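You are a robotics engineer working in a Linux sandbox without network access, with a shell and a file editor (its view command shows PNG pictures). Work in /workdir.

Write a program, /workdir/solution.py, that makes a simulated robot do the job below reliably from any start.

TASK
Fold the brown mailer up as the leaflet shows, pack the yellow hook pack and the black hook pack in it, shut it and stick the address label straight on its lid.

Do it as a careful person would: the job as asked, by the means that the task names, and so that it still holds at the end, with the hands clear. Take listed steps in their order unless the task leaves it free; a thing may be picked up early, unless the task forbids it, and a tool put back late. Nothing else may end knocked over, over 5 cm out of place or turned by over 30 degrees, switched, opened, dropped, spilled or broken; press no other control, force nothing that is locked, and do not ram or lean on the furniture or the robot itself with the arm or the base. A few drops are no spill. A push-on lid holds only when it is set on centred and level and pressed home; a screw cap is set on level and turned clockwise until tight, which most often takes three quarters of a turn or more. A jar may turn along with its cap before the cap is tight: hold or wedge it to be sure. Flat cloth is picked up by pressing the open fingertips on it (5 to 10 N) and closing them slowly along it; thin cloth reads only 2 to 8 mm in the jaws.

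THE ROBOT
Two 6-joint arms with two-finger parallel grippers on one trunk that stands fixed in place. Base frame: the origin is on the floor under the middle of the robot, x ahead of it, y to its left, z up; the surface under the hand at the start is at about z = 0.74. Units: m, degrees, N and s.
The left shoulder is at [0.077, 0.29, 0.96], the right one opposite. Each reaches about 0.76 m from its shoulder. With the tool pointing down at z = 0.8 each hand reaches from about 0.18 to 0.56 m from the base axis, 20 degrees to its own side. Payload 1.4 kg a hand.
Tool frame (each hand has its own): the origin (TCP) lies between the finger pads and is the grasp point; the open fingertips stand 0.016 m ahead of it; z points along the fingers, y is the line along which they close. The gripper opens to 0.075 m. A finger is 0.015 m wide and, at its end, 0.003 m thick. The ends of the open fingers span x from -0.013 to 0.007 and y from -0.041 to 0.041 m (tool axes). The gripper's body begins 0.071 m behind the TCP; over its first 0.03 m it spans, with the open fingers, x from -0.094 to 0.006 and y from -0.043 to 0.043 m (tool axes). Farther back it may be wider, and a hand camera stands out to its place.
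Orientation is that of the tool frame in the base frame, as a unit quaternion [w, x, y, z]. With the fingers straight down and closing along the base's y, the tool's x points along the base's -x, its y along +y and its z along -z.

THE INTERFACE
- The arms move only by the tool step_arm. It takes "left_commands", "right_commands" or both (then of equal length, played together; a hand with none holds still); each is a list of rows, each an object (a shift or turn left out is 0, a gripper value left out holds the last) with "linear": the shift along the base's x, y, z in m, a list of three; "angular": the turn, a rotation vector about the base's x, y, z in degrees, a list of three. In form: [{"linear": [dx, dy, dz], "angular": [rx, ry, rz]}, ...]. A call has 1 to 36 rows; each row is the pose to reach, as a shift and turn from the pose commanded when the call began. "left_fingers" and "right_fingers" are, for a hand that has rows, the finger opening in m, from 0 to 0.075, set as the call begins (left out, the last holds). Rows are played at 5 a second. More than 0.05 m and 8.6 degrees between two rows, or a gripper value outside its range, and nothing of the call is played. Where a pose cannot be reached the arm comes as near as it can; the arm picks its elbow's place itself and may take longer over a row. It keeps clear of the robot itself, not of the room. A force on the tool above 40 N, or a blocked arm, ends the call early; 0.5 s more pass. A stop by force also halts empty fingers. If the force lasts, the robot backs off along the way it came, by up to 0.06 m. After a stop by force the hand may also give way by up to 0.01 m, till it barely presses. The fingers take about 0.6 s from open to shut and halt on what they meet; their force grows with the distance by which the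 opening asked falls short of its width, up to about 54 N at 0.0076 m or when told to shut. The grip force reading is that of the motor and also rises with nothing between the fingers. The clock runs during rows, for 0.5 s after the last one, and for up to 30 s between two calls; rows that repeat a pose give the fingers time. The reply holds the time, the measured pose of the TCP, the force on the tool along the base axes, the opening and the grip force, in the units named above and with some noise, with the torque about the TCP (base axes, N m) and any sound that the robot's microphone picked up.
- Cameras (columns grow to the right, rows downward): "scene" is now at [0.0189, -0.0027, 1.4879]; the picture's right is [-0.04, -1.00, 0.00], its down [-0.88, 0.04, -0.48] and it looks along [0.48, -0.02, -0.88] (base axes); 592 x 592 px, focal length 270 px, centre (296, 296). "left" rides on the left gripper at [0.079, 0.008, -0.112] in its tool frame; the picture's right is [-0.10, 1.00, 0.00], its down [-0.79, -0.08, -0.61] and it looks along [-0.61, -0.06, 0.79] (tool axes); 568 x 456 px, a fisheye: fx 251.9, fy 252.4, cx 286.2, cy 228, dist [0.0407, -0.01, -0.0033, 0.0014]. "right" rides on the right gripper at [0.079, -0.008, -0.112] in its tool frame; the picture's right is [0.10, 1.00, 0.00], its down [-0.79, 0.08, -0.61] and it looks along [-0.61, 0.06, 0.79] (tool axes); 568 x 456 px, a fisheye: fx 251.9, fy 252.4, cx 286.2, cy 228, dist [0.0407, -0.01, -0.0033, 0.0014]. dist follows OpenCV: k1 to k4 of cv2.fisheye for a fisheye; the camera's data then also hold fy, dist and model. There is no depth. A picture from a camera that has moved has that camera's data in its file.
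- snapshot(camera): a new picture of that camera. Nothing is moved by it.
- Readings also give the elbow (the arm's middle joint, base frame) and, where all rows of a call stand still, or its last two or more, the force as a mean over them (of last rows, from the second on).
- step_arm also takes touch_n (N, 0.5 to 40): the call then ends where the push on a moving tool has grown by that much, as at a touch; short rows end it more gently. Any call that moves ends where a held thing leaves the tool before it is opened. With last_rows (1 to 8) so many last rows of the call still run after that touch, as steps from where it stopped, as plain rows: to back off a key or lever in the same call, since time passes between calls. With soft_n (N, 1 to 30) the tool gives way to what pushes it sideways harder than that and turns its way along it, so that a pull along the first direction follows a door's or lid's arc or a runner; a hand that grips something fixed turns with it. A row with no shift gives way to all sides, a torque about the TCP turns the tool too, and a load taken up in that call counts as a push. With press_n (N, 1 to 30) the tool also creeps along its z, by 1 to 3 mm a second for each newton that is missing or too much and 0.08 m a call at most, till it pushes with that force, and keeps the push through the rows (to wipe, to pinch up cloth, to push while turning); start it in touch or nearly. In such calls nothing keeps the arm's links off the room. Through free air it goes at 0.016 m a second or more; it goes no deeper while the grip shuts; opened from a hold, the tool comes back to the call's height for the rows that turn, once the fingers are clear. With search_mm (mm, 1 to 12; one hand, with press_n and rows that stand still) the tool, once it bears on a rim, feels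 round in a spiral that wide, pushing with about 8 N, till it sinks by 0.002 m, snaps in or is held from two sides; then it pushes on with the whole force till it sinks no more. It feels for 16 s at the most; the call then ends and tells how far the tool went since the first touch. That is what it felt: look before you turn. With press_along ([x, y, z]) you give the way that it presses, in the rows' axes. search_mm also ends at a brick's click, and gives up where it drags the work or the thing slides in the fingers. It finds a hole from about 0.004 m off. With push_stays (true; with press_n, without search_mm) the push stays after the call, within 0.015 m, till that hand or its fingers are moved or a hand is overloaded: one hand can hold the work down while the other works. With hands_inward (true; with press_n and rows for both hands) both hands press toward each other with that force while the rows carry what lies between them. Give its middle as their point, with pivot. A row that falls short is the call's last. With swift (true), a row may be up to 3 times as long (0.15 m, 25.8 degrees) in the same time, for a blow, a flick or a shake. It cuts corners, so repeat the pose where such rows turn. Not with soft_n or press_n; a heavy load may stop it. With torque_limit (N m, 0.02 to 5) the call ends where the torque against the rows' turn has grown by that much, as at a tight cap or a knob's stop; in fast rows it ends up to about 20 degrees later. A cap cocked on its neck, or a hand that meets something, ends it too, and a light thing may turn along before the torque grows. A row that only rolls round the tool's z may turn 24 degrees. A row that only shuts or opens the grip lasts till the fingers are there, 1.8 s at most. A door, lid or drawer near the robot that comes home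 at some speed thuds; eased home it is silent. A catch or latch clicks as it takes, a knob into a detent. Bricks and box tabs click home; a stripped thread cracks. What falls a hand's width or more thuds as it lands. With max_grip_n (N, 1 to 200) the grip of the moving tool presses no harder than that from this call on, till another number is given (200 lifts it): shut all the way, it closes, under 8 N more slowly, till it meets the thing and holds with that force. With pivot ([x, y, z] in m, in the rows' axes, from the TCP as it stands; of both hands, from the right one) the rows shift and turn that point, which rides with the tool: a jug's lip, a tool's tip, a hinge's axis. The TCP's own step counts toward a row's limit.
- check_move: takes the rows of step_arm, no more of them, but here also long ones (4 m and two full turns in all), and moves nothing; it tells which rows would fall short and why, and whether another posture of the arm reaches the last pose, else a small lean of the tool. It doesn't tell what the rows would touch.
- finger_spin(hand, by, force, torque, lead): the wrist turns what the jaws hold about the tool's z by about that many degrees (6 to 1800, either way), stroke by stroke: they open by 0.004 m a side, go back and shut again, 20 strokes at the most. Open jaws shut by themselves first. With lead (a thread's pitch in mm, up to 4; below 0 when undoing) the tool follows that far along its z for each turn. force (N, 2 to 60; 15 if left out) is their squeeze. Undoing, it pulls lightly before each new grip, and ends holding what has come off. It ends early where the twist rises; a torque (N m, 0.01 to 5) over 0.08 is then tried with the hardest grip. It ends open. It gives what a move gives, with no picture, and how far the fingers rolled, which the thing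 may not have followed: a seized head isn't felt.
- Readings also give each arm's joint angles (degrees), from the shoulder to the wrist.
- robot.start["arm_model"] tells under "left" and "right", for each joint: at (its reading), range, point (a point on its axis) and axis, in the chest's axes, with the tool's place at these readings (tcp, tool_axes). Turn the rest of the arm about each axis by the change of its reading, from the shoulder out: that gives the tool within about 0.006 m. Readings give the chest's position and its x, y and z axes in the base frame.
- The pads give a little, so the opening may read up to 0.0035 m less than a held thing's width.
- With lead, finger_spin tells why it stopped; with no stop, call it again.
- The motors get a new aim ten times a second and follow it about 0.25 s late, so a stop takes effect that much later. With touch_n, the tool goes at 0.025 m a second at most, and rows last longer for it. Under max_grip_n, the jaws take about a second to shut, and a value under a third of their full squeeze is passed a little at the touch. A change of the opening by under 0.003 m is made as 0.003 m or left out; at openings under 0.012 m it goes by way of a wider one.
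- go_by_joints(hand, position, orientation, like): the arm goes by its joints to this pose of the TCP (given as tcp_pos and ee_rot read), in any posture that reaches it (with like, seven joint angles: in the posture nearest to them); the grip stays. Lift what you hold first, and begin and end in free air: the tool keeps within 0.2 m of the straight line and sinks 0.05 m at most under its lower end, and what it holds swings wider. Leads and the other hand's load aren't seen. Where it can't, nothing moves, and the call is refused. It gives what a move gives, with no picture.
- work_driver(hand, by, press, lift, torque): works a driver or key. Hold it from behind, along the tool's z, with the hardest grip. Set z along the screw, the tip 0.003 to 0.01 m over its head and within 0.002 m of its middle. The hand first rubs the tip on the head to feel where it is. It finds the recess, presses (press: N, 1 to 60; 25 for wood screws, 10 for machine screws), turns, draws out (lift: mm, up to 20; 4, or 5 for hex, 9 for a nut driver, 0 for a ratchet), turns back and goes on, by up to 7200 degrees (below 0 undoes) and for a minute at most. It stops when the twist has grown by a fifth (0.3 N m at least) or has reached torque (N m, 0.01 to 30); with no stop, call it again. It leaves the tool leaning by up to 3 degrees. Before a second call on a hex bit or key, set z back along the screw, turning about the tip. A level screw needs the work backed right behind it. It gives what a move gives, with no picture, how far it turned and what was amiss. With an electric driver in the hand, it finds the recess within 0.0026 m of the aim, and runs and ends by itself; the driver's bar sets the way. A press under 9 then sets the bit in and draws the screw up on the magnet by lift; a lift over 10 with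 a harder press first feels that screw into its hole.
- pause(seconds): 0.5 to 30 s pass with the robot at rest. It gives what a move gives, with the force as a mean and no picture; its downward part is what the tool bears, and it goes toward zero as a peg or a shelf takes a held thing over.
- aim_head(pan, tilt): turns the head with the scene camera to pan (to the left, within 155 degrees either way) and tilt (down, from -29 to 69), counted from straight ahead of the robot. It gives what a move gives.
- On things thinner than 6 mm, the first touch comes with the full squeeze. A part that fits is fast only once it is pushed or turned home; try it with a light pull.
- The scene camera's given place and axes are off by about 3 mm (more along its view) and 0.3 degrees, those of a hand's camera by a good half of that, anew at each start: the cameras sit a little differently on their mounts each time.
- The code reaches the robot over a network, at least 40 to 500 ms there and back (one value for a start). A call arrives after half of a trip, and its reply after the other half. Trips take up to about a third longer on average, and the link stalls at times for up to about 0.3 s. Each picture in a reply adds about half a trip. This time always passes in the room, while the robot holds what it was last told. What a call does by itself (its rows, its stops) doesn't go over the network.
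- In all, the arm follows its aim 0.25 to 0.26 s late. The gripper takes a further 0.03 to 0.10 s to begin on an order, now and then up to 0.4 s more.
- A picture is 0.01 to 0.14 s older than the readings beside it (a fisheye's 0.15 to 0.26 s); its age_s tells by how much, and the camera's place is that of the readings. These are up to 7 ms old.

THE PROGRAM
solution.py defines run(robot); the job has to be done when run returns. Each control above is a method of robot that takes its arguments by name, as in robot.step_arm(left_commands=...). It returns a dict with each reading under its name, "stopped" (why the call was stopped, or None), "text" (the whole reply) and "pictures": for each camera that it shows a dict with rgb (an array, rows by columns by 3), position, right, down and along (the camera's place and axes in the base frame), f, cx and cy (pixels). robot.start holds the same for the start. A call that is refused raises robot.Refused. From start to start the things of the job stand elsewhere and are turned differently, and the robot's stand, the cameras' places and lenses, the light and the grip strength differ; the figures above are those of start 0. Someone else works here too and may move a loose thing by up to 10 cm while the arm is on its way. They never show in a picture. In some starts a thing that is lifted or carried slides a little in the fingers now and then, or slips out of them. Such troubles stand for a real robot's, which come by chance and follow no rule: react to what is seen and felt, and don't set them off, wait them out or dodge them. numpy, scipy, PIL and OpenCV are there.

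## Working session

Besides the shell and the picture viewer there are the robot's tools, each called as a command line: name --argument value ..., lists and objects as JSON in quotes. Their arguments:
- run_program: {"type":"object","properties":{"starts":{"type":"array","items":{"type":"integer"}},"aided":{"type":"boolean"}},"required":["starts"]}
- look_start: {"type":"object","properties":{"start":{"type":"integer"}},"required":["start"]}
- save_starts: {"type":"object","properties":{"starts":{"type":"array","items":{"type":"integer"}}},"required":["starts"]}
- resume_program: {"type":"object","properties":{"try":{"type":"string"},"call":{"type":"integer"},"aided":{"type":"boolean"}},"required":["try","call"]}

Start 0 reads:
time: 0.0
left_tcp_pos: [0.3057, 0.1344, 1.0027]
left_ee_rot: [0.005, 0.002, 1.0, -0.007]
left_ft_force: [-0.2, -0.1, 0.2]
left_torque: [-0.01, 0.0, 0.01]
left_gripper_width: 0.0751
left_grasp_force: 0.0
left_joint angles: [29.6, 12.9, 0.0, 85.0, 81.2, 89.6, 29.4]
left_elbow: [0.1292, 0.261, 1.2171]
right_tcp_pos: [0.3211, -0.0903, 0.956]
right_ee_rot: [0.001, 0.0, 1.0, 0.004]
right_ft_force: [0.4, -0.2, 0.6]
right_torque: [-0.01, 0.0, -0.03]
right_gripper_width: 0.0751
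right_grasp_force: 0.1
right_joint angles: [34.4, 21.5, 0.0, 84.4, 73.8, 89.7, 34.3]
right_elbow: [0.156, -0.234, 1.2058]
chest position: [-0.0001, 0.0, 0.96]
chest axes: [[1.0, 0.0, 0.0], [0.0, 1.0, 0.0], [0.0, 0.0, 1.0]]
head pan, tilt: [-2.3, 61.5]
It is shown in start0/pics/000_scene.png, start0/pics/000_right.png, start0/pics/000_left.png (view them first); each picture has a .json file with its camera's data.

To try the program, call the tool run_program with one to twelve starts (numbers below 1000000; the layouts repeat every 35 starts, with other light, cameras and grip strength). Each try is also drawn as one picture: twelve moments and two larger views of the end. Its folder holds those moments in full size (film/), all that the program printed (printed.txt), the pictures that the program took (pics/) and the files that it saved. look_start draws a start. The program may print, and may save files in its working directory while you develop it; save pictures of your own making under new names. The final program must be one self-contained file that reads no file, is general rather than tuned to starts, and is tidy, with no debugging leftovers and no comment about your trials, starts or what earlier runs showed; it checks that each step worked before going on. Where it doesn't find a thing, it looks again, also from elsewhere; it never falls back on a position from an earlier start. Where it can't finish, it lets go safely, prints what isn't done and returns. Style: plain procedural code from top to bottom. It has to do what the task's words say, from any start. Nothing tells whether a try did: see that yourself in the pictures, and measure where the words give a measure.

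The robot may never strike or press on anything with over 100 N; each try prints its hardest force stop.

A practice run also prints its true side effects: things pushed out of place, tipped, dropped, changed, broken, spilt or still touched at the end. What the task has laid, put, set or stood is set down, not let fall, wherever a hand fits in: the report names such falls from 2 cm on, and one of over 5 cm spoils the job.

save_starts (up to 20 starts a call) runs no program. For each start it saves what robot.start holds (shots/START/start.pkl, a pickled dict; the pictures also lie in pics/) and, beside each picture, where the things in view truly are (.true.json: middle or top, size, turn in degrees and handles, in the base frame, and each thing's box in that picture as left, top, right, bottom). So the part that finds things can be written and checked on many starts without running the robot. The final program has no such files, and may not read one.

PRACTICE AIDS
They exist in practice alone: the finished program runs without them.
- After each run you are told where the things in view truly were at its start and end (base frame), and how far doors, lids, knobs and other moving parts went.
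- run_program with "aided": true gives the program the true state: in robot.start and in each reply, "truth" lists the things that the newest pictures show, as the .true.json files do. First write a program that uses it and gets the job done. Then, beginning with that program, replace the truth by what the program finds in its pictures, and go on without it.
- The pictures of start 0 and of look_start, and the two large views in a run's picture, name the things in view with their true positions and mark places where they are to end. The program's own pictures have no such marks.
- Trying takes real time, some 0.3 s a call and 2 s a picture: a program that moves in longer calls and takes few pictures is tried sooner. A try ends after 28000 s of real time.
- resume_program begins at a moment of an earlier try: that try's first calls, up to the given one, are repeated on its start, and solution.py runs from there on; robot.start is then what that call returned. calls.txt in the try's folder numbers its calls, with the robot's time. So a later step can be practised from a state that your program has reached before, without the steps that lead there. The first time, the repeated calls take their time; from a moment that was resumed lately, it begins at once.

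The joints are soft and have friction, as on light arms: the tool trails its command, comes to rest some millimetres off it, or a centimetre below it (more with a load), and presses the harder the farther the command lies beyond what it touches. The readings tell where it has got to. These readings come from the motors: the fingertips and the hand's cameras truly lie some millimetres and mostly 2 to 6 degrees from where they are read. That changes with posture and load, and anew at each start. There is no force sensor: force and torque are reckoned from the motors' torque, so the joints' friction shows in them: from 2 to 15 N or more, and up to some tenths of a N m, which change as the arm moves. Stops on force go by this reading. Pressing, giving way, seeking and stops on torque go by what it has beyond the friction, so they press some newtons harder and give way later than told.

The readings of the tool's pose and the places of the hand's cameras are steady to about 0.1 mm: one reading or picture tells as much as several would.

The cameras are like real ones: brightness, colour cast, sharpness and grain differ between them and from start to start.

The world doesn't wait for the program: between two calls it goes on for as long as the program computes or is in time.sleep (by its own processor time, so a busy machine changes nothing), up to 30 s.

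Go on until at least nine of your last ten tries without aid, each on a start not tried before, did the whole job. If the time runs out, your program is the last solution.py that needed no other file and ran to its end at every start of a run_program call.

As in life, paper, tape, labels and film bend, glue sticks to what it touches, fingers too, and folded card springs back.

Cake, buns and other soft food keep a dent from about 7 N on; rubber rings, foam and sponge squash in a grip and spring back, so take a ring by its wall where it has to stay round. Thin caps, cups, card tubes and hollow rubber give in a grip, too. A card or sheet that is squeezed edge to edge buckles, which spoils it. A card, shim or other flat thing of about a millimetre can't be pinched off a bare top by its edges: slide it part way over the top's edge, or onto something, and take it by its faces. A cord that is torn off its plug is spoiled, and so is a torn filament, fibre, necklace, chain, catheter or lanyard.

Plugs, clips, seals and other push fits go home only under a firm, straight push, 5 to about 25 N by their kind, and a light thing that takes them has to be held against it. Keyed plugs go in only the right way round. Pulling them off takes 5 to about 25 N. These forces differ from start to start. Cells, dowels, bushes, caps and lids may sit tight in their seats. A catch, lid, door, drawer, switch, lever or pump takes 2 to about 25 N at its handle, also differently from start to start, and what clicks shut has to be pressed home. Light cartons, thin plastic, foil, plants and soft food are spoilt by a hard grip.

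```bash
cd /workdir; ls -laR . | head -50; cat start0/pics/*.json; nproc; free -g; python3 -c "import cv2, scipy, numpy; print(cv2.__version__, scipy.__version__, numpy.__version__)"
```

```text
.:
total 16
drwxr-xr-x  4 agent agent 4096 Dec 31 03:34 .
drwxr-xr-x 22 root  root  4096 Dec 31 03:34 ..
drwxr-xr-x  2 agent agent 4096 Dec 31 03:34 pics
drwxr-xr-x  3 agent agent 4096 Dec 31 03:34 start0

./pics:
total 8
drwxr-xr-x 2 agent agent 4096 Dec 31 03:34 .
drwxr-xr-x 4 agent agent 4096 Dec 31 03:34 ..

./start0:
total 12
drwxr-xr-x 3 agent agent 4096 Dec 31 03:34 .
drwxr-xr-x 4 agent agent 4096 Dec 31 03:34 ..
drwxr-xr-x 2 agent agent 4096 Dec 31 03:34 pics

./start0/pics:
total 1196
drwxr-xr-x 2 agent agent   4096 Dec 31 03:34 .
drwxr-xr-x 3 agent agent   4096 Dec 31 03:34 ..
-rw-r--r-- 1 agent agent    275 Jan  1  1970 000_left.json
-rw-r--r-- 1 agent agent 328857 Jan  1  1970 000_left.png
-rw-r--r-- 1 agent agent    273 Jan  1  1970 000_right.json
-rw-r--r-- 1 agent agent 361320 Jan  1  1970 000_right.png
-rw-r--r-- 1 agent agent    199 Jan  1  1970 000_scene.json
-rw-r--r-- 1 agent agent 503936 Jan  1  1970 000_scene.png
{"position": [0.2253, 0.1438, 1.1136], "right": [0.1008, 0.9948, -0.0125], "down": [0.7802, -0.0712, 0.6215], "along": [0.6173, -0.0724, -0.7833], "f": 251.9, "cx": 286.2, "cy": 228.0, "fy": 252.4, "dist": [0.0407, -0.01, -0.0033, 0.0014], "model": "fisheye", "age_s": 0.223}{"position": [0.2421, -0.0985, 1.0681], "right": [-0.0984, 0.9951, 0.0078], "down": [0.786, 0.0729, 0.6139], "along": [0.6103, 0.0666, -0.7893], "f": 251.9, "cx": 286.2, "cy": 228.0, "fy": 252.4, "dist": [0.0407, -0.01, -0.0033, 0.0014], "model": "fisheye", "age_s": 0.173}{"position": [0.0189, -0.0027, 1.4879], "right": [-0.0406, -0.9992, 0.0], "down": [-0.878, 0.0357, -0.4773],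 "along": [0.4769, -0.0194, -0.8787], "f": 269.8, "cx": 296.0, "cy": 296.0, "age_s": 0.035}2
               total        used        free      shared  buff/cache   available
Mem:               3           0           3           0           0           3
Swap:              0           0           0
4.12.0 1.16.1 2.3.5
```

View /workdir/start0/pics/000_scene.png

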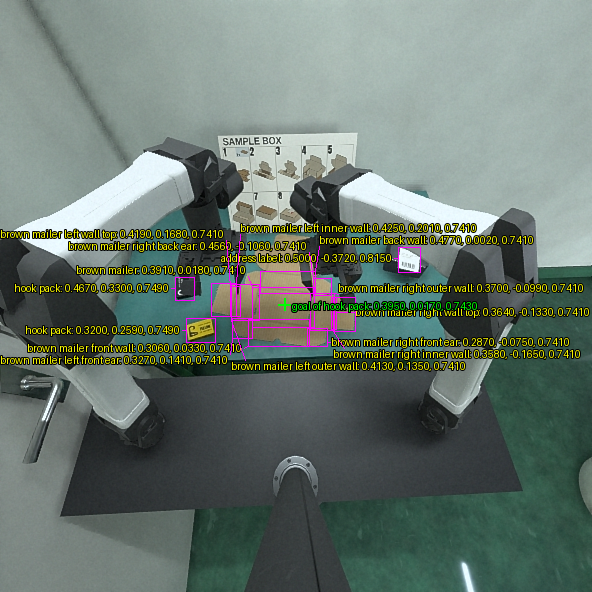

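View /workdir/start0/pics/000_right.png

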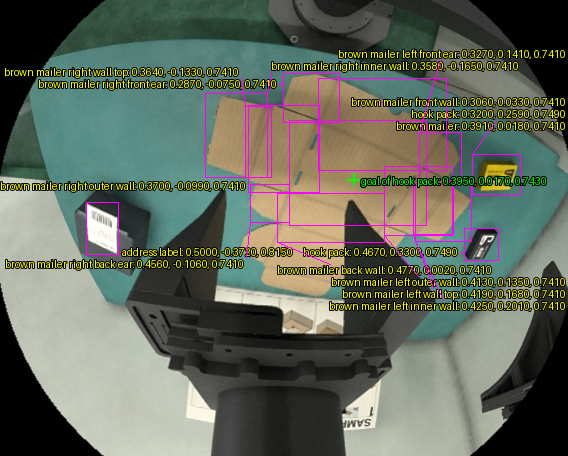

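View /workdir/start0/pics/000_left.png

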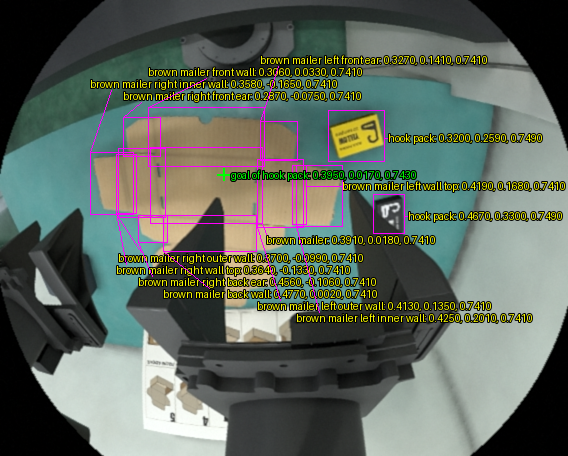

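save_starts --starts '[0,1,2,3,4,5,6,7,8,9,10,11,12,13,14,15,16,17,18,19]'

```text
shots/0: start.pkl, pics/000_scene.true.json, pics/000_right.true.json, pics/000_left.true.json
shots/1: start.pkl, pics/000_scene.true.json, pics/000_right.true.json, pics/000_left.true.json
shots/2: start.pkl, pics/000_scene.true.json, pics/000_right.true.json, pics/000_left.true.json
shots/3: start.pkl, pics/000_scene.true.json, pics/000_right.true.json, pics/000_left.true.json
shots/4: start.pkl, pics/000_scene.true.json, pics/000_right.true.json, pics/000_left.true.json
shots/5: start.pkl, pics/000_scene.true.json, pics/000_right.true.json, pics/000_left.true.json
shots/6: start.pkl, pics/000_scene.true.json, pics/000_right.true.json, pics/000_left.true.json
shots/7: start.pkl, pics/000_scene.true.json, pics/000_right.true.json, pics/000_left.true.json
shots/8: start.pkl, pics/000_scene.true.json, pics/000_right.true.json, pics/000_left.true.json
shots/9: start.pkl, pics/000_scene.true.json, pics/000_right.true.json, pics/000_left.true.json
shots/10: start.pkl, pics/000_scene.true.json, pics/000_right.true.json, pics/000_left.true.json
shots/11: start.pkl, pics/000_scene.true.json, pics/000_right.true.json, pics/000_left.true.json
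shots/12: start.pkl, pics/000_scene.true.json, pics/000_right.true.json, pics/000_left.true.json
shots/13: start.pkl, pics/000_scene.true.json, pics/000_right.true.json, pics/000_left.true.json
shots/14: start.pkl, pics/000_scene.true.json, pics/000_right.true.json, pics/000_left.true.json
shots/15: start.pkl, pics/000_scene.true.json, pics/000_right.true.json, pics/000_left.true.json
shots/16: start.pkl, pics/000_scene.true.json, pics/000_right.true.json, pics/000_left.true.json
shots/17: start.pkl, pics/000_scene.true.json, pics/000_right.true.json, pics/000_left.true.json
shots/18: start.pkl, pics/000_scene.true.json, pics/000_right.true.json, pics/000_left.true.json
shots/19: start.pkl, pics/000_scene.true.json, pics/000_right.true.json, pics/000_left.true.json
```

look_start --start 1

```text
time: 0.0
left_tcp_pos: [0.3011, 0.1458, 0.978]
left_ee_rot: [0.002, 0.0, 1.0, 0.003]
left_ft_force: [-0.6, 0.9, -0.7]
left_torque: [-0.06, 0.0, -0.01]
left_gripper_width: 0.075
left_grasp_force: 0.1
left_joint angles: [28.6, 11.3, 0.0, 92.6, 76.1, 90.3, 28.6]
left_elbow: [0.123, 0.2661, 1.2192]
right_tcp_pos: [0.3079, -0.1295, 0.956]
right_ee_rot: [0.003, -0.002, 1.0, -0.002]
right_ft_force: [-1.2, -0.1, -0.2]
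right_torque: [-0.02, -0.02, -0.01]
right_gripper_width: 0.075
right_grasp_force: 0.0
right_joint angles: [30.5, 14.5, 0.0, 93.5, 71.8, 90.3, 30.3]
right_elbow: [0.1339, -0.2561, 1.216]
chest position: [0.0, -0.0, 0.9601]
chest axes: [[1.0, 0.0, 0.0], [0.0, 1.0, 0.0], [0.0, 0.0, 1.0]]
head pan, tilt: [5.7, 53.2]
pictures: runs/002_start1/pics/000_scene.png, runs/002_start1/pics/000_right.png, runs/002_start1/pics/000_left.png
```

save_starts --starts '[20,21,22,23,24,25,26,27,28,29,30,31,32,33,34]'

```text
shots/20: start.pkl, pics/000_scene.true.json, pics/000_right.true.json, pics/000_left.true.json
shots/21: start.pkl, pics/000_scene.true.json, pics/000_right.true.json, pics/000_left.true.json
shots/22: start.pkl, pics/000_scene.true.json, pics/000_right.true.json, pics/000_left.true.json
shots/23: start.pkl, pics/000_scene.true.json, pics/000_right.true.json, pics/000_left.true.json
shots/24: start.pkl, pics/000_scene.true.json, pics/000_right.true.json, pics/000_left.true.json
shots/25: start.pkl, pics/000_scene.true.json, pics/000_right.true.json, pics/000_left.true.json
shots/26: start.pkl, pics/000_scene.true.json, pics/000_right.true.json, pics/000_left.true.json
shots/27: start.pkl, pics/000_scene.true.json, pics/000_right.true.json, pics/000_left.true.json
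shots/28: start.pkl, pics/000_scene.true.json, pics/000_right.true.json, pics/000_left.true.json
shots/29: start.pkl, pics/000_scene.true.json, pics/000_right.true.json, pics/000_left.true.json
shots/30: start.pkl, pics/000_scene.true.json, pics/000_right.true.json, pics/000_left.true.json
shots/31: start.pkl, pics/000_scene.true.json, pics/000_right.true.json, pics/000_left.true.json
shots/32: start.pkl, pics/000_scene.true.json, pics/000_right.true.json, pics/000_left.true.json
shots/33: start.pkl, pics/000_scene.true.json, pics/000_right.true.json, pics/000_left.true.json
shots/34: start.pkl, pics/000_scene.true.json, pics/000_right.true.json, pics/000_left.true.json
```

```bash
cd /workdir; ls shots/0 shots/0/pics; python3 -c "
import json
for c in ['scene','right','left']:
    d=json.load(open('shots/0/pics/000_%s.true.json'%c))
    print(c, type(d))
    for t in (d if isinstance(d,list) else d.items()): print(t)
"
python3 -c "
import pickle
d=pickle.load(open('shots/0/start.pkl','rb'))
for k,v in d.items():
    if k!='pictures': print(k,v)
print({k:(v if k!='rgb' else v.shape) for k,v in d['pictures']['left'].items()})
"
```

```text
shots/0:
pics
start.pkl

shots/0/pics:
000_left.json
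000_left.png
000_left.true.json
000_right.json
000_right.png
000_right.true.json
000_scene.json
000_scene.png
000_scene.true.json
scene <class 'dict'>
('time_s', 0.0)
('things', [{'name': 'brown mailer', 'centre': [0.391, 0.018, 0.741], 'size': [0.176, 0.113, 0.003], 'yaw': -100.0, 'tilt': 0, 'foot_top_z': [0.74, 0.743], 'box': [252, 287, 314, 327]}, {'name': 'hook pack', 'centre': [0.32, 0.259, 0.749], 'size': [0.072, 0.048, 0.018], 'yaw': -74.0, 'tilt': 0, 'foot_top_z': [0.74, 0.758], 'box': [186, 318, 215, 342]}, {'name': 'brown mailer inside', 'top': [0.395, 0.017, 0.743], 'size': [0.132, 0.086], 'yaw': -100.0}, {'name': 'hook pack', 'centre': [0.467, 0.33, 0.749], 'size': [0.072, 0.048, 0.018], 'yaw': 12.0, 'tilt': 0, 'foot_top_z': [0.74, 0.758], 'box': [175, 277, 194, 300]}, {'name': 'address label', 'centre': [0.5, -0.372, 0.815], 'size': [0.06, 0.085, 0.0], 'yaw': -109.0, 'tilt': 0, 'foot_top_z': [0.814, 0.816], 'box': [398, 247, 420, 272]}, {'name': 'brown mailer right front ear', 'centre': [0.287, -0.075, 0.741], 'handles': [[0.288, -0.095, 0.741]], 'moves': 'turns', 'axis': [-0.98, 0.18, 0.0], 'pivot': [0.29, -0.05, 0.741], 'now': -0.0, 'shut_open': [90.0, 0.0], 'box': [307, 328, 327, 346]}, {'name': 'brown mailer right outer wall', 'centre': [0.37, -0.099, 0.741], 'moves': 'turns', 'axis': [-0.98, 0.18, 0.0], 'pivot': [0.375, -0.069, 0.741], 'now': -0.0, 'shut_open': [90.0, 0.0], 'box': [310, 293, 334, 330]}, {'name': 'brown mailer right wall top', 'centre': [0.364, -0.133, 0.741], 'moves': 'turns', 'axis': [-0.98, 0.18, 0.0], 'pivot': [0.364, -0.129, 0.741], 'now': 0.0, 'shut_open': [90.0, 0.0], 'box': [331, 297, 336, 329]}, {'name': 'brown mailer right inner wall', 'centre': [0.358, -0.165, 0.741], 'handles': [[0.354, -0.187, 0.741]], 'moves': 'turns', 'axis':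 [-0.98, 0.18, 0.0], 'pivot': [0.363, -0.136, 0.741], 'now': 0.0, 'shut_open': [90.0, 0.0], 'box': [333, 297, 355, 331]}, {'name': 'brown mailer front wall', 'centre': [0.306, 0.033, 0.741], 'moves': 'turns', 'axis': [0.18, 0.98, 0.0], 'pivot': [0.336, 0.028, 0.741], 'now': 0.0, 'shut_open': [90.0, 0.0], 'box': [248, 319, 309, 346]}, {'name': 'brown mailer right back ear', 'centre': [0.456, -0.106, 0.741], 'handles': [[0.448, -0.124, 0.741]], 'moves': 'turns', 'axis': [-0.98, 0.18, 0.0], 'pivot': [0.462, -0.082, 0.741], 'now': 0.0, 'shut_open': [90.0, 0.0], 'box': [313, 278, 331, 295]}, {'name': 'brown mailer left front ear', 'centre': [0.327, 0.141, 0.741], 'handles': [[0.334, 0.16, 0.741]], 'moves': 'turns', 'axis': [0.98, -0.18, 0.0], 'pivot': [0.32, 0.117, 0.741], 'now': -0.0, 'shut_open': [90.0, 0.0], 'box': [232, 318, 252, 338]}, {'name': 'brown mailer back wall', 'centre': [0.477, 0.002, 0.741], 'moves': 'turns', 'axis': [-0.18, -0.98, 0.0], 'pivot': [0.447, 0.008, 0.741], 'now': -0.0, 'shut_open': [90.0, 0.0], 'box': [260, 271, 315, 293]}, {'name': 'brown mailer left outer wall', 'centre': [0.413, 0.135, 0.741], 'moves': 'turns', 'axis': [0.98, -0.18, 0.0], 'pivot': [0.407, 0.105, 0.741], 'now': -0.0, 'shut_open': [90.0, 0.0], 'box': [231, 284, 259, 320]}, {'name': 'brown mailer left wall top', 'centre': [0.419, 0.168, 0.741], 'moves': 'turns', 'axis': [0.98, -0.18, 0.0], 'pivot': [0.418, 0.165, 0.741], 'now': 0.0, 'shut_open': [90.0, 0.0], 'box': [230, 286, 240, 316]}, {'name': 'brown mailer left inner wall', 'centre': [0.425, 0.201, 0.741], 'handles': [[0.429, 0.223, 0.741]], 'moves': 'turns', 'axis': [0.98, -0.18, 0.0], 'pivot': [0.419, 0.171, 0.741], 'now': 0.0, 'shut_open': [90.0, 0.0], 'box': [211, 283, 236, 316]}])
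right <class 'dict'>
('time_s', 0.0)
('things', [{'name': 'brown mailer', 'centre': [0.391, 0.018, 0.741], 'size': [0.176, 0.113, 0.003], 'yaw': -100.0, 'tilt': 0, 'foot_top_z': [0.74, 0.743], 'box': [289, 120, 426, 225]}, {'name': 'hook pack', 'centre': [0.32, 0.259, 0.749], 'size': [0.072, 0.048, 0.018], 'yaw': -74.0, 'tilt': 0, 'foot_top_z': [0.74, 0.758], 'box': [472, 154, 520, 194]}, {'name': 'brown mailer inside', 'top': [0.395, 0.017, 0.743], 'size': [0.132, 0.086], 'yaw': -100.0}, {'name': 'hook pack', 'centre': [0.467, 0.33, 0.749], 'size': [0.072, 0.048, 0.018], 'yaw': 12.0, 'tilt': 0, 'foot_top_z': [0.74, 0.758], 'box': [464, 228, 498, 260]}, {'name': 'address label', 'centre': [0.5, -0.372, 0.815], 'size': [0.06, 0.085, 0.0], 'yaw': -109.0, 'tilt': 0, 'foot_top_z': [0.814, 0.816], 'box': [86, 202, 118, 254]}, {'name': 'brown mailer right front ear', 'centre': [0.287, -0.075, 0.741], 'handles': [[0.288, -0.095, 0.741]], 'moves': 'turns', 'axis': [-0.98, 0.18, 0.0], 'pivot': [0.29, -0.05, 0.741], 'now': -0.0, 'shut_open': [90.0, 0.0], 'box': [283, 73, 339, 122]}, {'name': 'brown mailer right outer wall', 'centre': [0.37, -0.099, 0.741], 'moves': 'turns', 'axis': [-0.98, 0.18, 0.0], 'pivot': [0.375, -0.069, 0.741], 'now': -0.0, 'shut_open': [90.0, 0.0], 'box': [248, 105, 319, 192]}, {'name': 'brown mailer right wall top', 'centre': [0.364, -0.133, 0.741], 'moves': 'turns', 'axis': [-0.98, 0.18, 0.0], 'pivot': [0.364, -0.129, 0.741], 'now': 0.0, 'shut_open': [90.0, 0.0], 'box': [245, 106, 271, 177]}, {'name': 'brown mailer right inner wall', 'centre': [0.358, -0.165, 0.741], 'handles': [[0.354, -0.187, 0.741]], 'moves': 'turns', 'axis': [-0.98, 0.18, 0.0], 'pivot': [0.363, -0.136, 0.741], 'now': 0.0, 'shut_open': [90.0, 0.0], 'box': [205, 93, 267, 177]}, {'name':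 'brown mailer front wall', 'centre': [0.306, 0.033, 0.741], 'moves': 'turns', 'axis': [0.18, 0.98, 0.0], 'pivot': [0.336, 0.028, 0.741], 'now': 0.0, 'shut_open': [90.0, 0.0], 'box': [318, 78, 446, 170]}, {'name': 'brown mailer right back ear', 'centre': [0.456, -0.106, 0.741], 'handles': [[0.448, -0.124, 0.741]], 'moves': 'turns', 'axis': [-0.98, 0.18, 0.0], 'pivot': [0.462, -0.082, 0.741], 'now': 0.0, 'shut_open': [90.0, 0.0], 'box': [250, 184, 289, 222]}, {'name': 'brown mailer left front ear', 'centre': [0.327, 0.141, 0.741], 'handles': [[0.334, 0.16, 0.741]], 'moves': 'turns', 'axis': [0.98, -0.18, 0.0], 'pivot': [0.32, 0.117, 0.741], 'now': -0.0, 'shut_open': [90.0, 0.0], 'box': [419, 132, 461, 180]}, {'name': 'brown mailer back wall', 'centre': [0.477, 0.002, 0.741], 'moves': 'turns', 'axis': [-0.18, -0.98, 0.0], 'pivot': [0.447, 0.008, 0.741], 'now': -0.0, 'shut_open': [90.0, 0.0], 'box': [277, 193, 384, 242]}, {'name': 'brown mailer left outer wall', 'centre': [0.413, 0.135, 0.741], 'moves': 'turns', 'axis': [0.98, -0.18, 0.0], 'pivot': [0.407, 0.105, 0.741], 'now': -0.0, 'shut_open': [90.0, 0.0], 'box': [384, 166, 452, 235]}, {'name': 'brown mailer left wall top', 'centre': [0.419, 0.168, 0.741], 'moves': 'turns', 'axis': [0.98, -0.18, 0.0], 'pivot': [0.418, 0.165, 0.741], 'now': 0.0, 'shut_open': [90.0, 0.0], 'box': [413, 183, 453, 234]}, {'name': 'brown mailer left inner wall', 'centre': [0.425, 0.201, 0.741], 'handles': [[0.429, 0.223, 0.741]], 'moves': 'turns', 'axis': [0.98, -0.18, 0.0], 'pivot': [0.419, 0.171, 0.741], 'now': 0.0, 'shut_open': [90.0, 0.0], 'box': [415, 184, 471, 241]}])
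left <class 'dict'>
('time_s', 0.0)
('things', [{'name': 'brown mailer', 'centre': [0.391, 0.018, 0.741], 'size': [0.176, 0.113, 0.003], 'yaw': -100.0, 'tilt': 0, 'foot_top_z': [0.74, 0.743], 'box': [150, 147, 262, 223]}, {'name': 'hook pack', 'centre': [0.32, 0.259, 0.749], 'size': [0.072, 0.048, 0.018], 'yaw': -74.0, 'tilt': 0, 'foot_top_z': [0.74, 0.758], 'box': [328, 110, 384, 161]}, {'name': 'brown mailer inside', 'top': [0.395, 0.017, 0.743], 'size': [0.132, 0.086], 'yaw': -100.0}, {'name': 'hook pack', 'centre': [0.467, 0.33, 0.749], 'size': [0.072, 0.048, 0.018], 'yaw': 12.0, 'tilt': 0, 'foot_top_z': [0.74, 0.758], 'box': [373, 194, 404, 233]}, {'name': 'address label', 'centre': [0.5, -0.372, 0.815], 'size': [0.06, 0.085, 0.0], 'yaw': -109.0, 'tilt': 0, 'foot_top_z': [0.814, 0.816]}, {'name': 'brown mailer right front ear', 'centre': [0.287, -0.075, 0.741], 'handles': [[0.288, -0.095, 0.741]], 'moves': 'turns', 'axis': [-0.98, 0.18, 0.0], 'pivot': [0.29, -0.05, 0.741], 'now': -0.0, 'shut_open': [90.0, 0.0], 'box': [123, 117, 160, 156]}, {'name': 'brown mailer right outer wall', 'centre': [0.37, -0.099, 0.741], 'moves': 'turns', 'axis': [-0.98, 0.18, 0.0], 'pivot': [0.375, -0.069, 0.741], 'now': -0.0, 'shut_open': [90.0, 0.0], 'box': [118, 148, 165, 217]}, {'name': 'brown mailer right wall top', 'centre': [0.364, -0.133, 0.741], 'moves': 'turns', 'axis': [-0.98, 0.18, 0.0], 'pivot': [0.364, -0.129, 0.741], 'now': 0.0, 'shut_open': [90.0, 0.0], 'box': [116, 154, 136, 213]}, {'name': 'brown mailer right inner wall', 'centre': [0.358, -0.165, 0.741], 'handles': [[0.354, -0.187, 0.741]], 'moves': 'turns', 'axis': [-0.98, 0.18, 0.0], 'pivot': [0.363, -0.136, 0.741], 'now': 0.0, 'shut_open': [90.0, 0.0], 'box': [90, 152, 133, 214]}, {'name': 'brown mailer front wall',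 'centre': [0.306, 0.033, 0.741], 'moves': 'turns', 'axis': [0.18, 0.98, 0.0], 'pivot': [0.336, 0.028, 0.741], 'now': 0.0, 'shut_open': [90.0, 0.0], 'box': [148, 107, 264, 166]}, {'name': 'brown mailer right back ear', 'centre': [0.456, -0.106, 0.741], 'handles': [[0.448, -0.124, 0.741]], 'moves': 'turns', 'axis': [-0.98, 0.18, 0.0], 'pivot': [0.462, -0.082, 0.741], 'now': 0.0, 'shut_open': [90.0, 0.0], 'box': [138, 215, 167, 242]}, {'name': 'brown mailer left front ear', 'centre': [0.327, 0.141, 0.741], 'handles': [[0.334, 0.16, 0.741]], 'moves': 'turns', 'axis': [0.98, -0.18, 0.0], 'pivot': [0.32, 0.117, 0.741], 'now': -0.0, 'shut_open': [90.0, 0.0], 'box': [260, 121, 297, 160]}, {'name': 'brown mailer back wall', 'centre': [0.477, 0.002, 0.741], 'moves': 'turns', 'axis': [-0.18, -0.98, 0.0], 'pivot': [0.447, 0.008, 0.741], 'now': -0.0, 'shut_open': [90.0, 0.0], 'box': [163, 215, 256, 251]}, {'name': 'brown mailer left outer wall', 'centre': [0.413, 0.135, 0.741], 'moves': 'turns', 'axis': [0.98, -0.18, 0.0], 'pivot': [0.407, 0.105, 0.741], 'now': -0.0, 'shut_open': [90.0, 0.0], 'box': [257, 159, 303, 227]}, {'name': 'brown mailer left wall top', 'centre': [0.419, 0.168, 0.741], 'moves': 'turns', 'axis': [0.98, -0.18, 0.0], 'pivot': [0.418, 0.165, 0.741], 'now': 0.0, 'shut_open': [90.0, 0.0], 'box': [292, 165, 306, 224]}, {'name': 'brown mailer left inner wall', 'centre': [0.425, 0.201, 0.741], 'handles': [[0.429, 0.223, 0.741]], 'moves': 'turns', 'axis': [0.98, -0.18, 0.0], 'pivot': [0.419, 0.171, 0.741], 'now': 0.0, 'shut_open': [90.0, 0.0], 'box': [296, 165, 342, 226]}])
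stopped None
text time: 0.0
left_tcp_pos: [0.3057, 0.1344, 1.0027]
left_ee_rot: [0.005, 0.002, 1.0, -0.007]
left_ft_force: [-0.2, -0.1, 0.2]
left_torque: [-0.01, 0.0, 0.01]
left_gripper_width: 0.0751
left_grasp_force: 0.0
left_joint angles: [29.6, 12.9, 0.0, 85.0, 81.2, 89.6, 29.4]
left_elbow: [0.1292, 0.261, 1.2171]
right_tcp_pos: [0.3211, -0.0903, 0.956]
right_ee_rot: [0.001, 0.0, 1.0, 0.004]
right_ft_force: [0.4, -0.2, 0.6]
right_torque: [-0.01, 0.0, -0.03]
right_gripper_width: 0.0751
right_grasp_force: 0.1
right_joint angles: [34.4, 21.5, 0.0, 84.4, 73.8, 89.7, 34.3]
right_elbow: [0.156, -0.234, 1.2058]
chest position: [-0.0001, 0.0, 0.96]
chest axes: [[1.0, 0.0, 0.0], [0.0, 1.0, 0.0], [0.0, 0.0, 1.0]]
head pan, tilt: [-2.3, 61.5]
time 0.0
left_tcp_pos [0.3057, 0.1344, 1.0027]
left_ee_rot [0.005, 0.002, 1.0, -0.007]
left_ft_force [-0.2, -0.1, 0.2]
left_torque [-0.01, 0.0, 0.01]
left_gripper_width 0.0751
left_grasp_force 0.0
left_joint angles [29.6, 12.9, 0.0, 85.0, 81.2, 89.6, 29.4]
left_elbow [0.1292, 0.261, 1.2171]
right_tcp_pos [0.3211, -0.0903, 0.956]
right_ee_rot [0.001, 0.0, 1.0, 0.004]
right_ft_force [0.4, -0.2, 0.6]
right_torque [-0.01, 0.0, -0.03]
right_gripper_width 0.0751
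right_grasp_force 0.1
right_joint angles [34.4, 21.5, 0.0, 84.4, 73.8, 89.7, 34.3]
right_elbow [0.156, -0.234, 1.2058]
chest position [-0.0001, 0.0, 0.96]
chest axes [[1.0, 0.0, 0.0], [0.0, 1.0, 0.0], [0.0, 0.0, 1.0]]
head pan, tilt [-2.3, 61.5]
arm_model {'left': {'at': [29.59, 12.89, 0.0, 84.98, 81.22, 89.6, 29.41], 'range': [[-148.0, 173.0], [-88.0, 118.0], [0.0, 0.0], [2.0, 175.0], [-88.0, 88.0], [2.0, 178.0], [-118.0, 118.0]], 'point': [[0.06, 0.3, -0.0409], [0.0774, 0.2901, 0.0], [0.0774, 0.2901, 0.0], [0.1286, 0.261, 0.2574], [0.3467, 0.1371, 0.2833], [0.3821, 0.1171, 0.2099], [0.3482, 0.1361, 0.174]], 'axis': [[0.0, 0.0, -1.0], [0.4938, 0.8696, 0.0], [0.0, 0.0, 0.0], [0.4938, 0.8696, 0.0], [0.4938, 0.8696, 0.0], [0.8694, -0.4938, 0.016], [-0.0105, 0.014, 0.9998]], 'slides': [False, False, False, False, False, False, False], 'tcp': [0.3055, 0.1344, 0.0426], 'tool_axes': [[-0.9999, 0.0032, -0.0105], [0.0033, 0.9999, -0.014], [0.0105, -0.014, -0.9998]]}, 'right': {'at': [34.36, 21.49, 0.0, 84.37, 73.83, 89.67, 34.31], 'range': [[-148.0, 173.0], [-88.0, 118.0], [0.0, 0.0], [2.0, 175.0], [-88.0, 88.0], [2.0, 178.0], [-118.0, 118.0]], 'point': [[0.06, -0.3, -0.0409], [0.0765, -0.2887, 0.0], [0.0765, -0.2887, 0.0], [0.1563, -0.2341, 0.2456], [0.3644, -0.0919, 0.2364], [0.3974, -0.0694, 0.1626], [0.3648, -0.0914, 0.1271]], 'axis': [[0.0, 0.0, 1.0], [-0.5643, 0.8255, 0.0], [0.0, 0.0, 0.0], [-0.5643, 0.8255, 0.0], [-0.5643, 0.8255, 0.0], [-0.8255, -0.5643, -0.0054], [0.0012, 0.0078, -1.0]], 'slides': [False, False, False, False, False, False, False], 'tcp': [0.321, -0.0904, -0.0039], 'tool_axes': [[-1.0, -0.0007, -0.0012], [-0.0008, 1.0, 0.0078], [0.0012, 0.0078, -1.0]]}}
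{'position': array([0.2253, 0.1438, 1.1136]), 'right': array([ 0.1008,  0.9948, -0.0125]), 'down': array([ 0.7802, -0.0712,  0.6215]), 'along': array([ 0.6173, -0.0724, -0.7833]), 'f': 251.9, 'cx': 286.2, 'cy': 228.0, 'fy': 252.4, 'dist': array([ 0.0407, -0.01  , -0.0033,  0.0014]), 'model': 'fisheye', 'age_s': 0.223, 'rgb': (456, 568, 3)}
```

View /workdir/runs/002_start1/pics/000_scene.png

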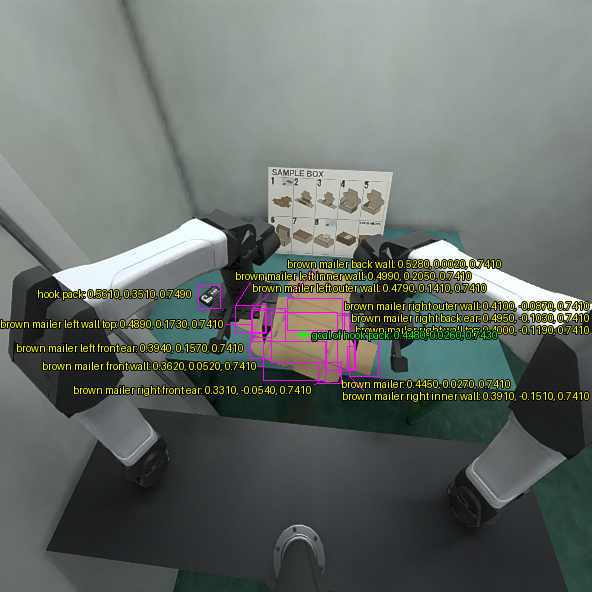

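```bash
cd /workdir; mkdir -p dev; cat > dev/tab.py <<'E'
import json,pickle
import numpy as np
for s in range(35):
    th={}
    packs=[]
    for c in ['scene','right','left']:
        d=json.load(open(f'shots/{s}/pics/000_{c}.true.json'))
        for t in d['things']:
            if t['name']=='hook pack':
                k=(tuple(t['centre']),t['yaw'],tuple(t['size']))
                if k not in packs: packs.append(k)
            else: th[t['name']]=t
    m=th.get('brown mailer');l=th.get('address label')
    others=[k for k in th if not k.startswith('brown mailer') and k!='address label']
    print(s,m['centre'][:3],m['size'],m['yaw'],'| L',l and (l['centre'],l['yaw'],l['size']),'| P',[(p[0][:2],p[1]) for p in packs],set(p[2] for p in packs),others, [k for k in th if 'lid' in k or 'flap' in k])
E
python3 dev/tab.py
python3 - <<'E'
import cv2,pickle,numpy as np
ims=[]
for s in range(12):
    d=pickle.load(open(f'/workdir/shots/{s}/start.pkl','rb'))
    im=d['pictures']['scene']['rgb'][100:420,100:500]
    ims.append(im)
M=np.vstack([np.hstack(ims[i*4:i*4+4]) for i in range(3)])
cv2.imwrite('/workdir/dev/m.png',M[...,::-1])
E
```

```text
0 [0.391, 0.018, 0.741] [0.176, 0.113, 0.003] -100.0 | L ([0.5, -0.372, 0.815], -109.0, [0.06, 0.085, 0.0]) | P [((0.32, 0.259), -74.0), ((0.467, 0.33), 12.0)] {(0.072, 0.048, 0.018)} [] []
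1 [0.445, 0.027, 0.741] [0.176, 0.113, 0.003] -107.0 | L ([0.652, -0.274, 0.815], -115.0, [0.06, 0.085, 0.0]) | P [((0.612, 0.18), -153.0), ((0.561, 0.351), -29.0)] {(0.072, 0.048, 0.018)} [] []
2 [0.365, 0.083, 0.741] [0.176, 0.113, 0.003] -81.0 | L ([0.52, -0.214, 0.815], -106.0, [0.06, 0.085, 0.0]) | P [((0.601, 0.335), 17.0), ((0.483, 0.345), -138.0)] {(0.072, 0.048, 0.018)} [] []
3 [0.372, 0.139, 0.741] [0.176, 0.113, 0.003] -87.0 | L ([0.433, -0.264, 0.815], -69.0, [0.06, 0.085, 0.0]) | P [((0.673, 0.357), -72.0), ((0.563, 0.449), 26.0)] {(0.072, 0.048, 0.018)} [] []
4 [0.382, 0.228, 0.741] [0.176, 0.113, 0.003] -59.0 | L ([0.713, 0.163, 0.815], -23.0, [0.06, 0.085, 0.0]) | P [((0.224, 0.516), -63.0), ((0.327, 0.571), 138.0)] {(0.072, 0.048, 0.018)} [] []
5 [0.356, 0.132, 0.741] [0.176, 0.113, 0.003] -109.0 | L ([0.47, -0.232, 0.815], -75.0, [0.06, 0.085, 0.0]) | P [((0.597, 0.316), -113.0), ((0.588, 0.46), 126.0)] {(0.072, 0.048, 0.018)} [] []
6 [0.371, 0.12, 0.741] [0.176, 0.113, 0.003] -87.0 | L ([0.449, -0.262, 0.815], -112.0, [0.06, 0.085, 0.0]) | P [((0.458, 0.401), 123.0), ((0.565, 0.474), -147.0)] {(0.072, 0.048, 0.018)} [] []
7 [0.339, 0.011, 0.741] [0.176, 0.113, 0.003] -110.0 | L ([0.555, -0.267, 0.815], -111.0, [0.06, 0.085, 0.0]) | P [((0.362, 0.328), -90.0), ((0.536, 0.249), -139.0)] {(0.072, 0.048, 0.018)} [] []
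8 [0.413, 0.07, 0.741] [0.176, 0.113, 0.003] -105.0 | L ([0.528, -0.227, 0.815], -123.0, [0.06, 0.085, 0.0]) | P [((0.641, 0.34), 74.0), ((0.439, 0.402), -108.0)] {(0.072, 0.048, 0.018)} [] ['brown mailer left lid wing']
9 [0.455, -0.007, 0.741] [0.176, 0.113, 0.003] -69.0 | L ([0.483, -0.344, 0.815], -80.0, [0.06, 0.085, 0.0]) | P [((0.431, 0.382), -49.0), ((0.652, 0.26), -69.0)] {(0.072, 0.048, 0.018)} [] []
10 [0.387, -0.006, 0.741] [0.176, 0.113, 0.003] -98.0 | L ([0.479, -0.384, 0.815], -68.0, [0.06, 0.085, 0.0]) | P [((0.483, 0.263), -147.0), ((0.627, 0.205), 174.0)] {(0.072, 0.048, 0.018)} [] []
11 [0.4, 0.099, 0.741] [0.176, 0.113, 0.003] -111.0 | L ([0.568, -0.244, 0.815], -72.0, [0.06, 0.085, 0.0]) | P [((0.636, 0.42), -126.0), ((0.602, 0.313), 17.0)] {(0.072, 0.048, 0.018)} ['door lever'] []
12 [0.339, 0.091, 0.741] [0.176, 0.113, 0.003] -107.0 | L ([0.459, -0.292, 0.815], -115.0, [0.06, 0.085, 0.0]) | P [((0.424, 0.48), -37.0), ((0.628, 0.285), 89.0)] {(0.072, 0.048, 0.018)} [] []
13 [0.393, 0.082, 0.741] [0.176, 0.113, 0.003] -71.0 | L ([0.488, -0.229, 0.815], -96.0, [0.06, 0.085, 0.0]) | P [((0.425, 0.384), 31.0), ((0.548, 0.405), 73.0)] {(0.072, 0.048, 0.018)} ['door lever', 'label feeder'] ['brown mailer left lid wing', 'brown mailer lid']
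14 [0.334, 0.061, 0.741] [0.176, 0.113, 0.003] -82.0 | L ([0.42, -0.266, 0.815], -68.0, [0.06, 0.085, 0.0]) | P [((0.456, 0.395), -156.0), ((0.573, 0.374), 42.0)] {(0.072, 0.048, 0.018)} [] []
15 [0.276, 0.243, 0.741] [0.176, 0.113, 0.003] -47.0 | L ([0.644, 0.094, 0.815], -24.0, [0.06, 0.085, 0.0]) | P [((0.327, 0.56), -3.0), ((0.146, 0.635), -13.0)] {(0.072, 0.048, 0.018)} [] ['brown mailer left lid wing', 'brown mailer lid']
16 [0.349, 0.091, 0.741] [0.176, 0.113, 0.003] -104.0 | L ([0.53, -0.203, 0.815], -120.0, [0.06, 0.085, 0.0]) | P [((0.459, 0.537), -46.0), ((0.418, 0.435), -163.0)] {(0.072, 0.048, 0.018)} [] []
17 [0.419, 0.225, 0.741] [0.176, 0.113, 0.003] -116.0 | L ([0.451, -0.24, 0.815], -80.0, [0.06, 0.085, 0.0]) | P [((0.633, 0.481), -162.0), ((0.624, 0.381), -148.0)] {(0.072, 0.048, 0.018)} [] ['brown mailer right lid wing']
18 [0.351, -0.008, 0.741] [0.176, 0.113, 0.003] -89.0 | L ([0.568, -0.334, 0.815], -93.0, [0.06, 0.085, 0.0]) | P [((0.413, 0.27), -13.0), ((0.496, 0.403), 151.0)] {(0.072, 0.048, 0.018)} [] ['brown mailer left lid wing']
19 [0.53, 0.067, 0.741] [0.176, 0.113, 0.003] 42.0 | L ([0.5, -0.232, 0.815], -91.0, [0.06, 0.085, 0.0]) | P [((0.52, 0.397), -172.0), ((0.66, 0.462), 56.0)] {(0.072, 0.048, 0.018)} ['door lever'] ['brown mailer tuck flap', 'brown mailer lid', 'brown mailer left lid wing', 'brown mailer right lid wing']
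20 [0.418, 0.057, 0.741] [0.176, 0.113, 0.003] -72.0 | L ([0.532, -0.386, 0.815], -98.0, [0.06, 0.085, 0.0]) | P [((0.698, 0.345), 32.0), ((0.557, 0.371), -17.0)] {(0.072, 0.048, 0.018)} [] ['brown mailer left lid wing']
21 [0.356, -0.037, 0.741] [0.176, 0.113, 0.003] -67.0 | L ([0.483, -0.331, 0.815], -60.0, [0.06, 0.085, 0.0]) | P [((0.572, 0.334), -75.0), ((0.373, 0.225), 40.0)] {(0.072, 0.048, 0.018)} [] ['brown mailer left lid wing']
22 [0.334, 0.077, 0.741] [0.176, 0.113, 0.003] -96.0 | L ([0.493, -0.192, 0.815], -65.0, [0.06, 0.085, 0.0]) | P [((0.489, 0.459), 159.0), ((0.664, 0.387), -30.0)] {(0.072, 0.048, 0.018)} [] []
23 [0.352, 0.132, 0.741] [0.176, 0.113, 0.003] -105.0 | L ([0.526, -0.177, 0.815], -56.0, [0.06, 0.085, 0.0]) | P [((0.538, 0.402), -176.0), ((0.531, 0.29), -11.0)] {(0.072, 0.048, 0.018)} [] []
24 [0.443, 0.115, 0.741] [0.176, 0.113, 0.003] -96.0 | L ([0.526, -0.129, 0.815], -125.0, [0.06, 0.085, 0.0]) | P [((0.363, 0.473), 132.0), ((0.577, 0.348), -6.0)] {(0.072, 0.048, 0.018)} [] []
25 [0.361, -0.016, 0.741] [0.176, 0.113, 0.003] -125.0 | L ([0.462, -0.335, 0.815], -85.0, [0.06, 0.085, 0.0]) | P [((0.488, 0.393), -124.0), ((0.572, 0.28), -7.0)] {(0.072, 0.048, 0.018)} [] ['brown mailer right lid wing', 'brown mailer lid']
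26 [0.315, 0.178, 0.741] [0.176, 0.113, 0.003] -107.0 | L ([0.538, -0.2, 0.815], -118.0, [0.06, 0.085, 0.0]) | P [((0.556, 0.42), 167.0), ((0.528, 0.318), -173.0)] {(0.072, 0.048, 0.018)} [] ['brown mailer right lid wing']
27 [0.408, 0.392, 0.741] [0.176, 0.113, 0.003] -106.0 | L ([0.719, 0.129, 0.815], -11.0, [0.06, 0.085, 0.0]) | P [((0.184, 0.468), 26.0), ((0.119, 0.631), -55.0)] {(0.072, 0.048, 0.018)} [] []
28 [0.325, 0.025, 0.741] [0.176, 0.113, 0.003] -84.0 | L ([0.423, -0.358, 0.815], -94.0, [0.06, 0.085, 0.0]) | P [((0.329, 0.347), 163.0), ((0.5, 0.25), 18.0)] {(0.072, 0.048, 0.018)} [] ['brown mailer left lid wing']
29 [0.306, 0.116, 0.741] [0.176, 0.113, 0.003] -110.0 | L ([0.484, -0.265, 0.815], -88.0, [0.06, 0.085, 0.0]) | P [((0.556, 0.311), 33.0), ((0.516, 0.41), -118.0)] {(0.072, 0.048, 0.018)} [] ['brown mailer right lid wing']
30 [0.448, 0.0, 0.741] [0.176, 0.113, 0.003] -82.0 | L ([0.657, -0.324, 0.815], -108.0, [0.06, 0.085, 0.0]) | P [((0.547, 0.375), 49.0), ((0.572, 0.248), 103.0)] {(0.072, 0.048, 0.018)} [] []
31 [0.286, 0.006, 0.741] [0.176, 0.113, 0.003] -82.0 | L ([0.501, -0.338, 0.815], -86.0, [0.06, 0.085, 0.0]) | P [((0.355, 0.332), 17.0), ((0.572, 0.168), 81.0)] {(0.072, 0.048, 0.018)} [] ['brown mailer left lid wing']
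32 [0.297, 0.084, 0.741] [0.176, 0.113, 0.003] -82.0 | L ([0.448, -0.272, 0.815], -123.0, [0.06, 0.085, 0.0]) | P [((0.408, 0.446), -120.0), ((0.569, 0.3), -19.0)] {(0.072, 0.048, 0.018)} [] []
33 [0.314, 0.05, 0.741] [0.176, 0.113, 0.003] -96.0 | L ([0.334, -0.346, 0.815], -56.0, [0.06, 0.085, 0.0]) | P [((0.34, 0.413), -6.0), ((0.549, 0.283), -3.0)] {(0.072, 0.048, 0.018)} [] ['brown mailer right lid wing']
34 [0.422, 0.076, 0.741] [0.176, 0.113, 0.003] -115.0 | L ([0.527, -0.223, 0.815], -129.0, [0.06, 0.085, 0.0]) | P [((0.342, 0.418), -77.0), ((0.638, 0.291), 46.0)] {(0.072, 0.048, 0.018)} [] []
```

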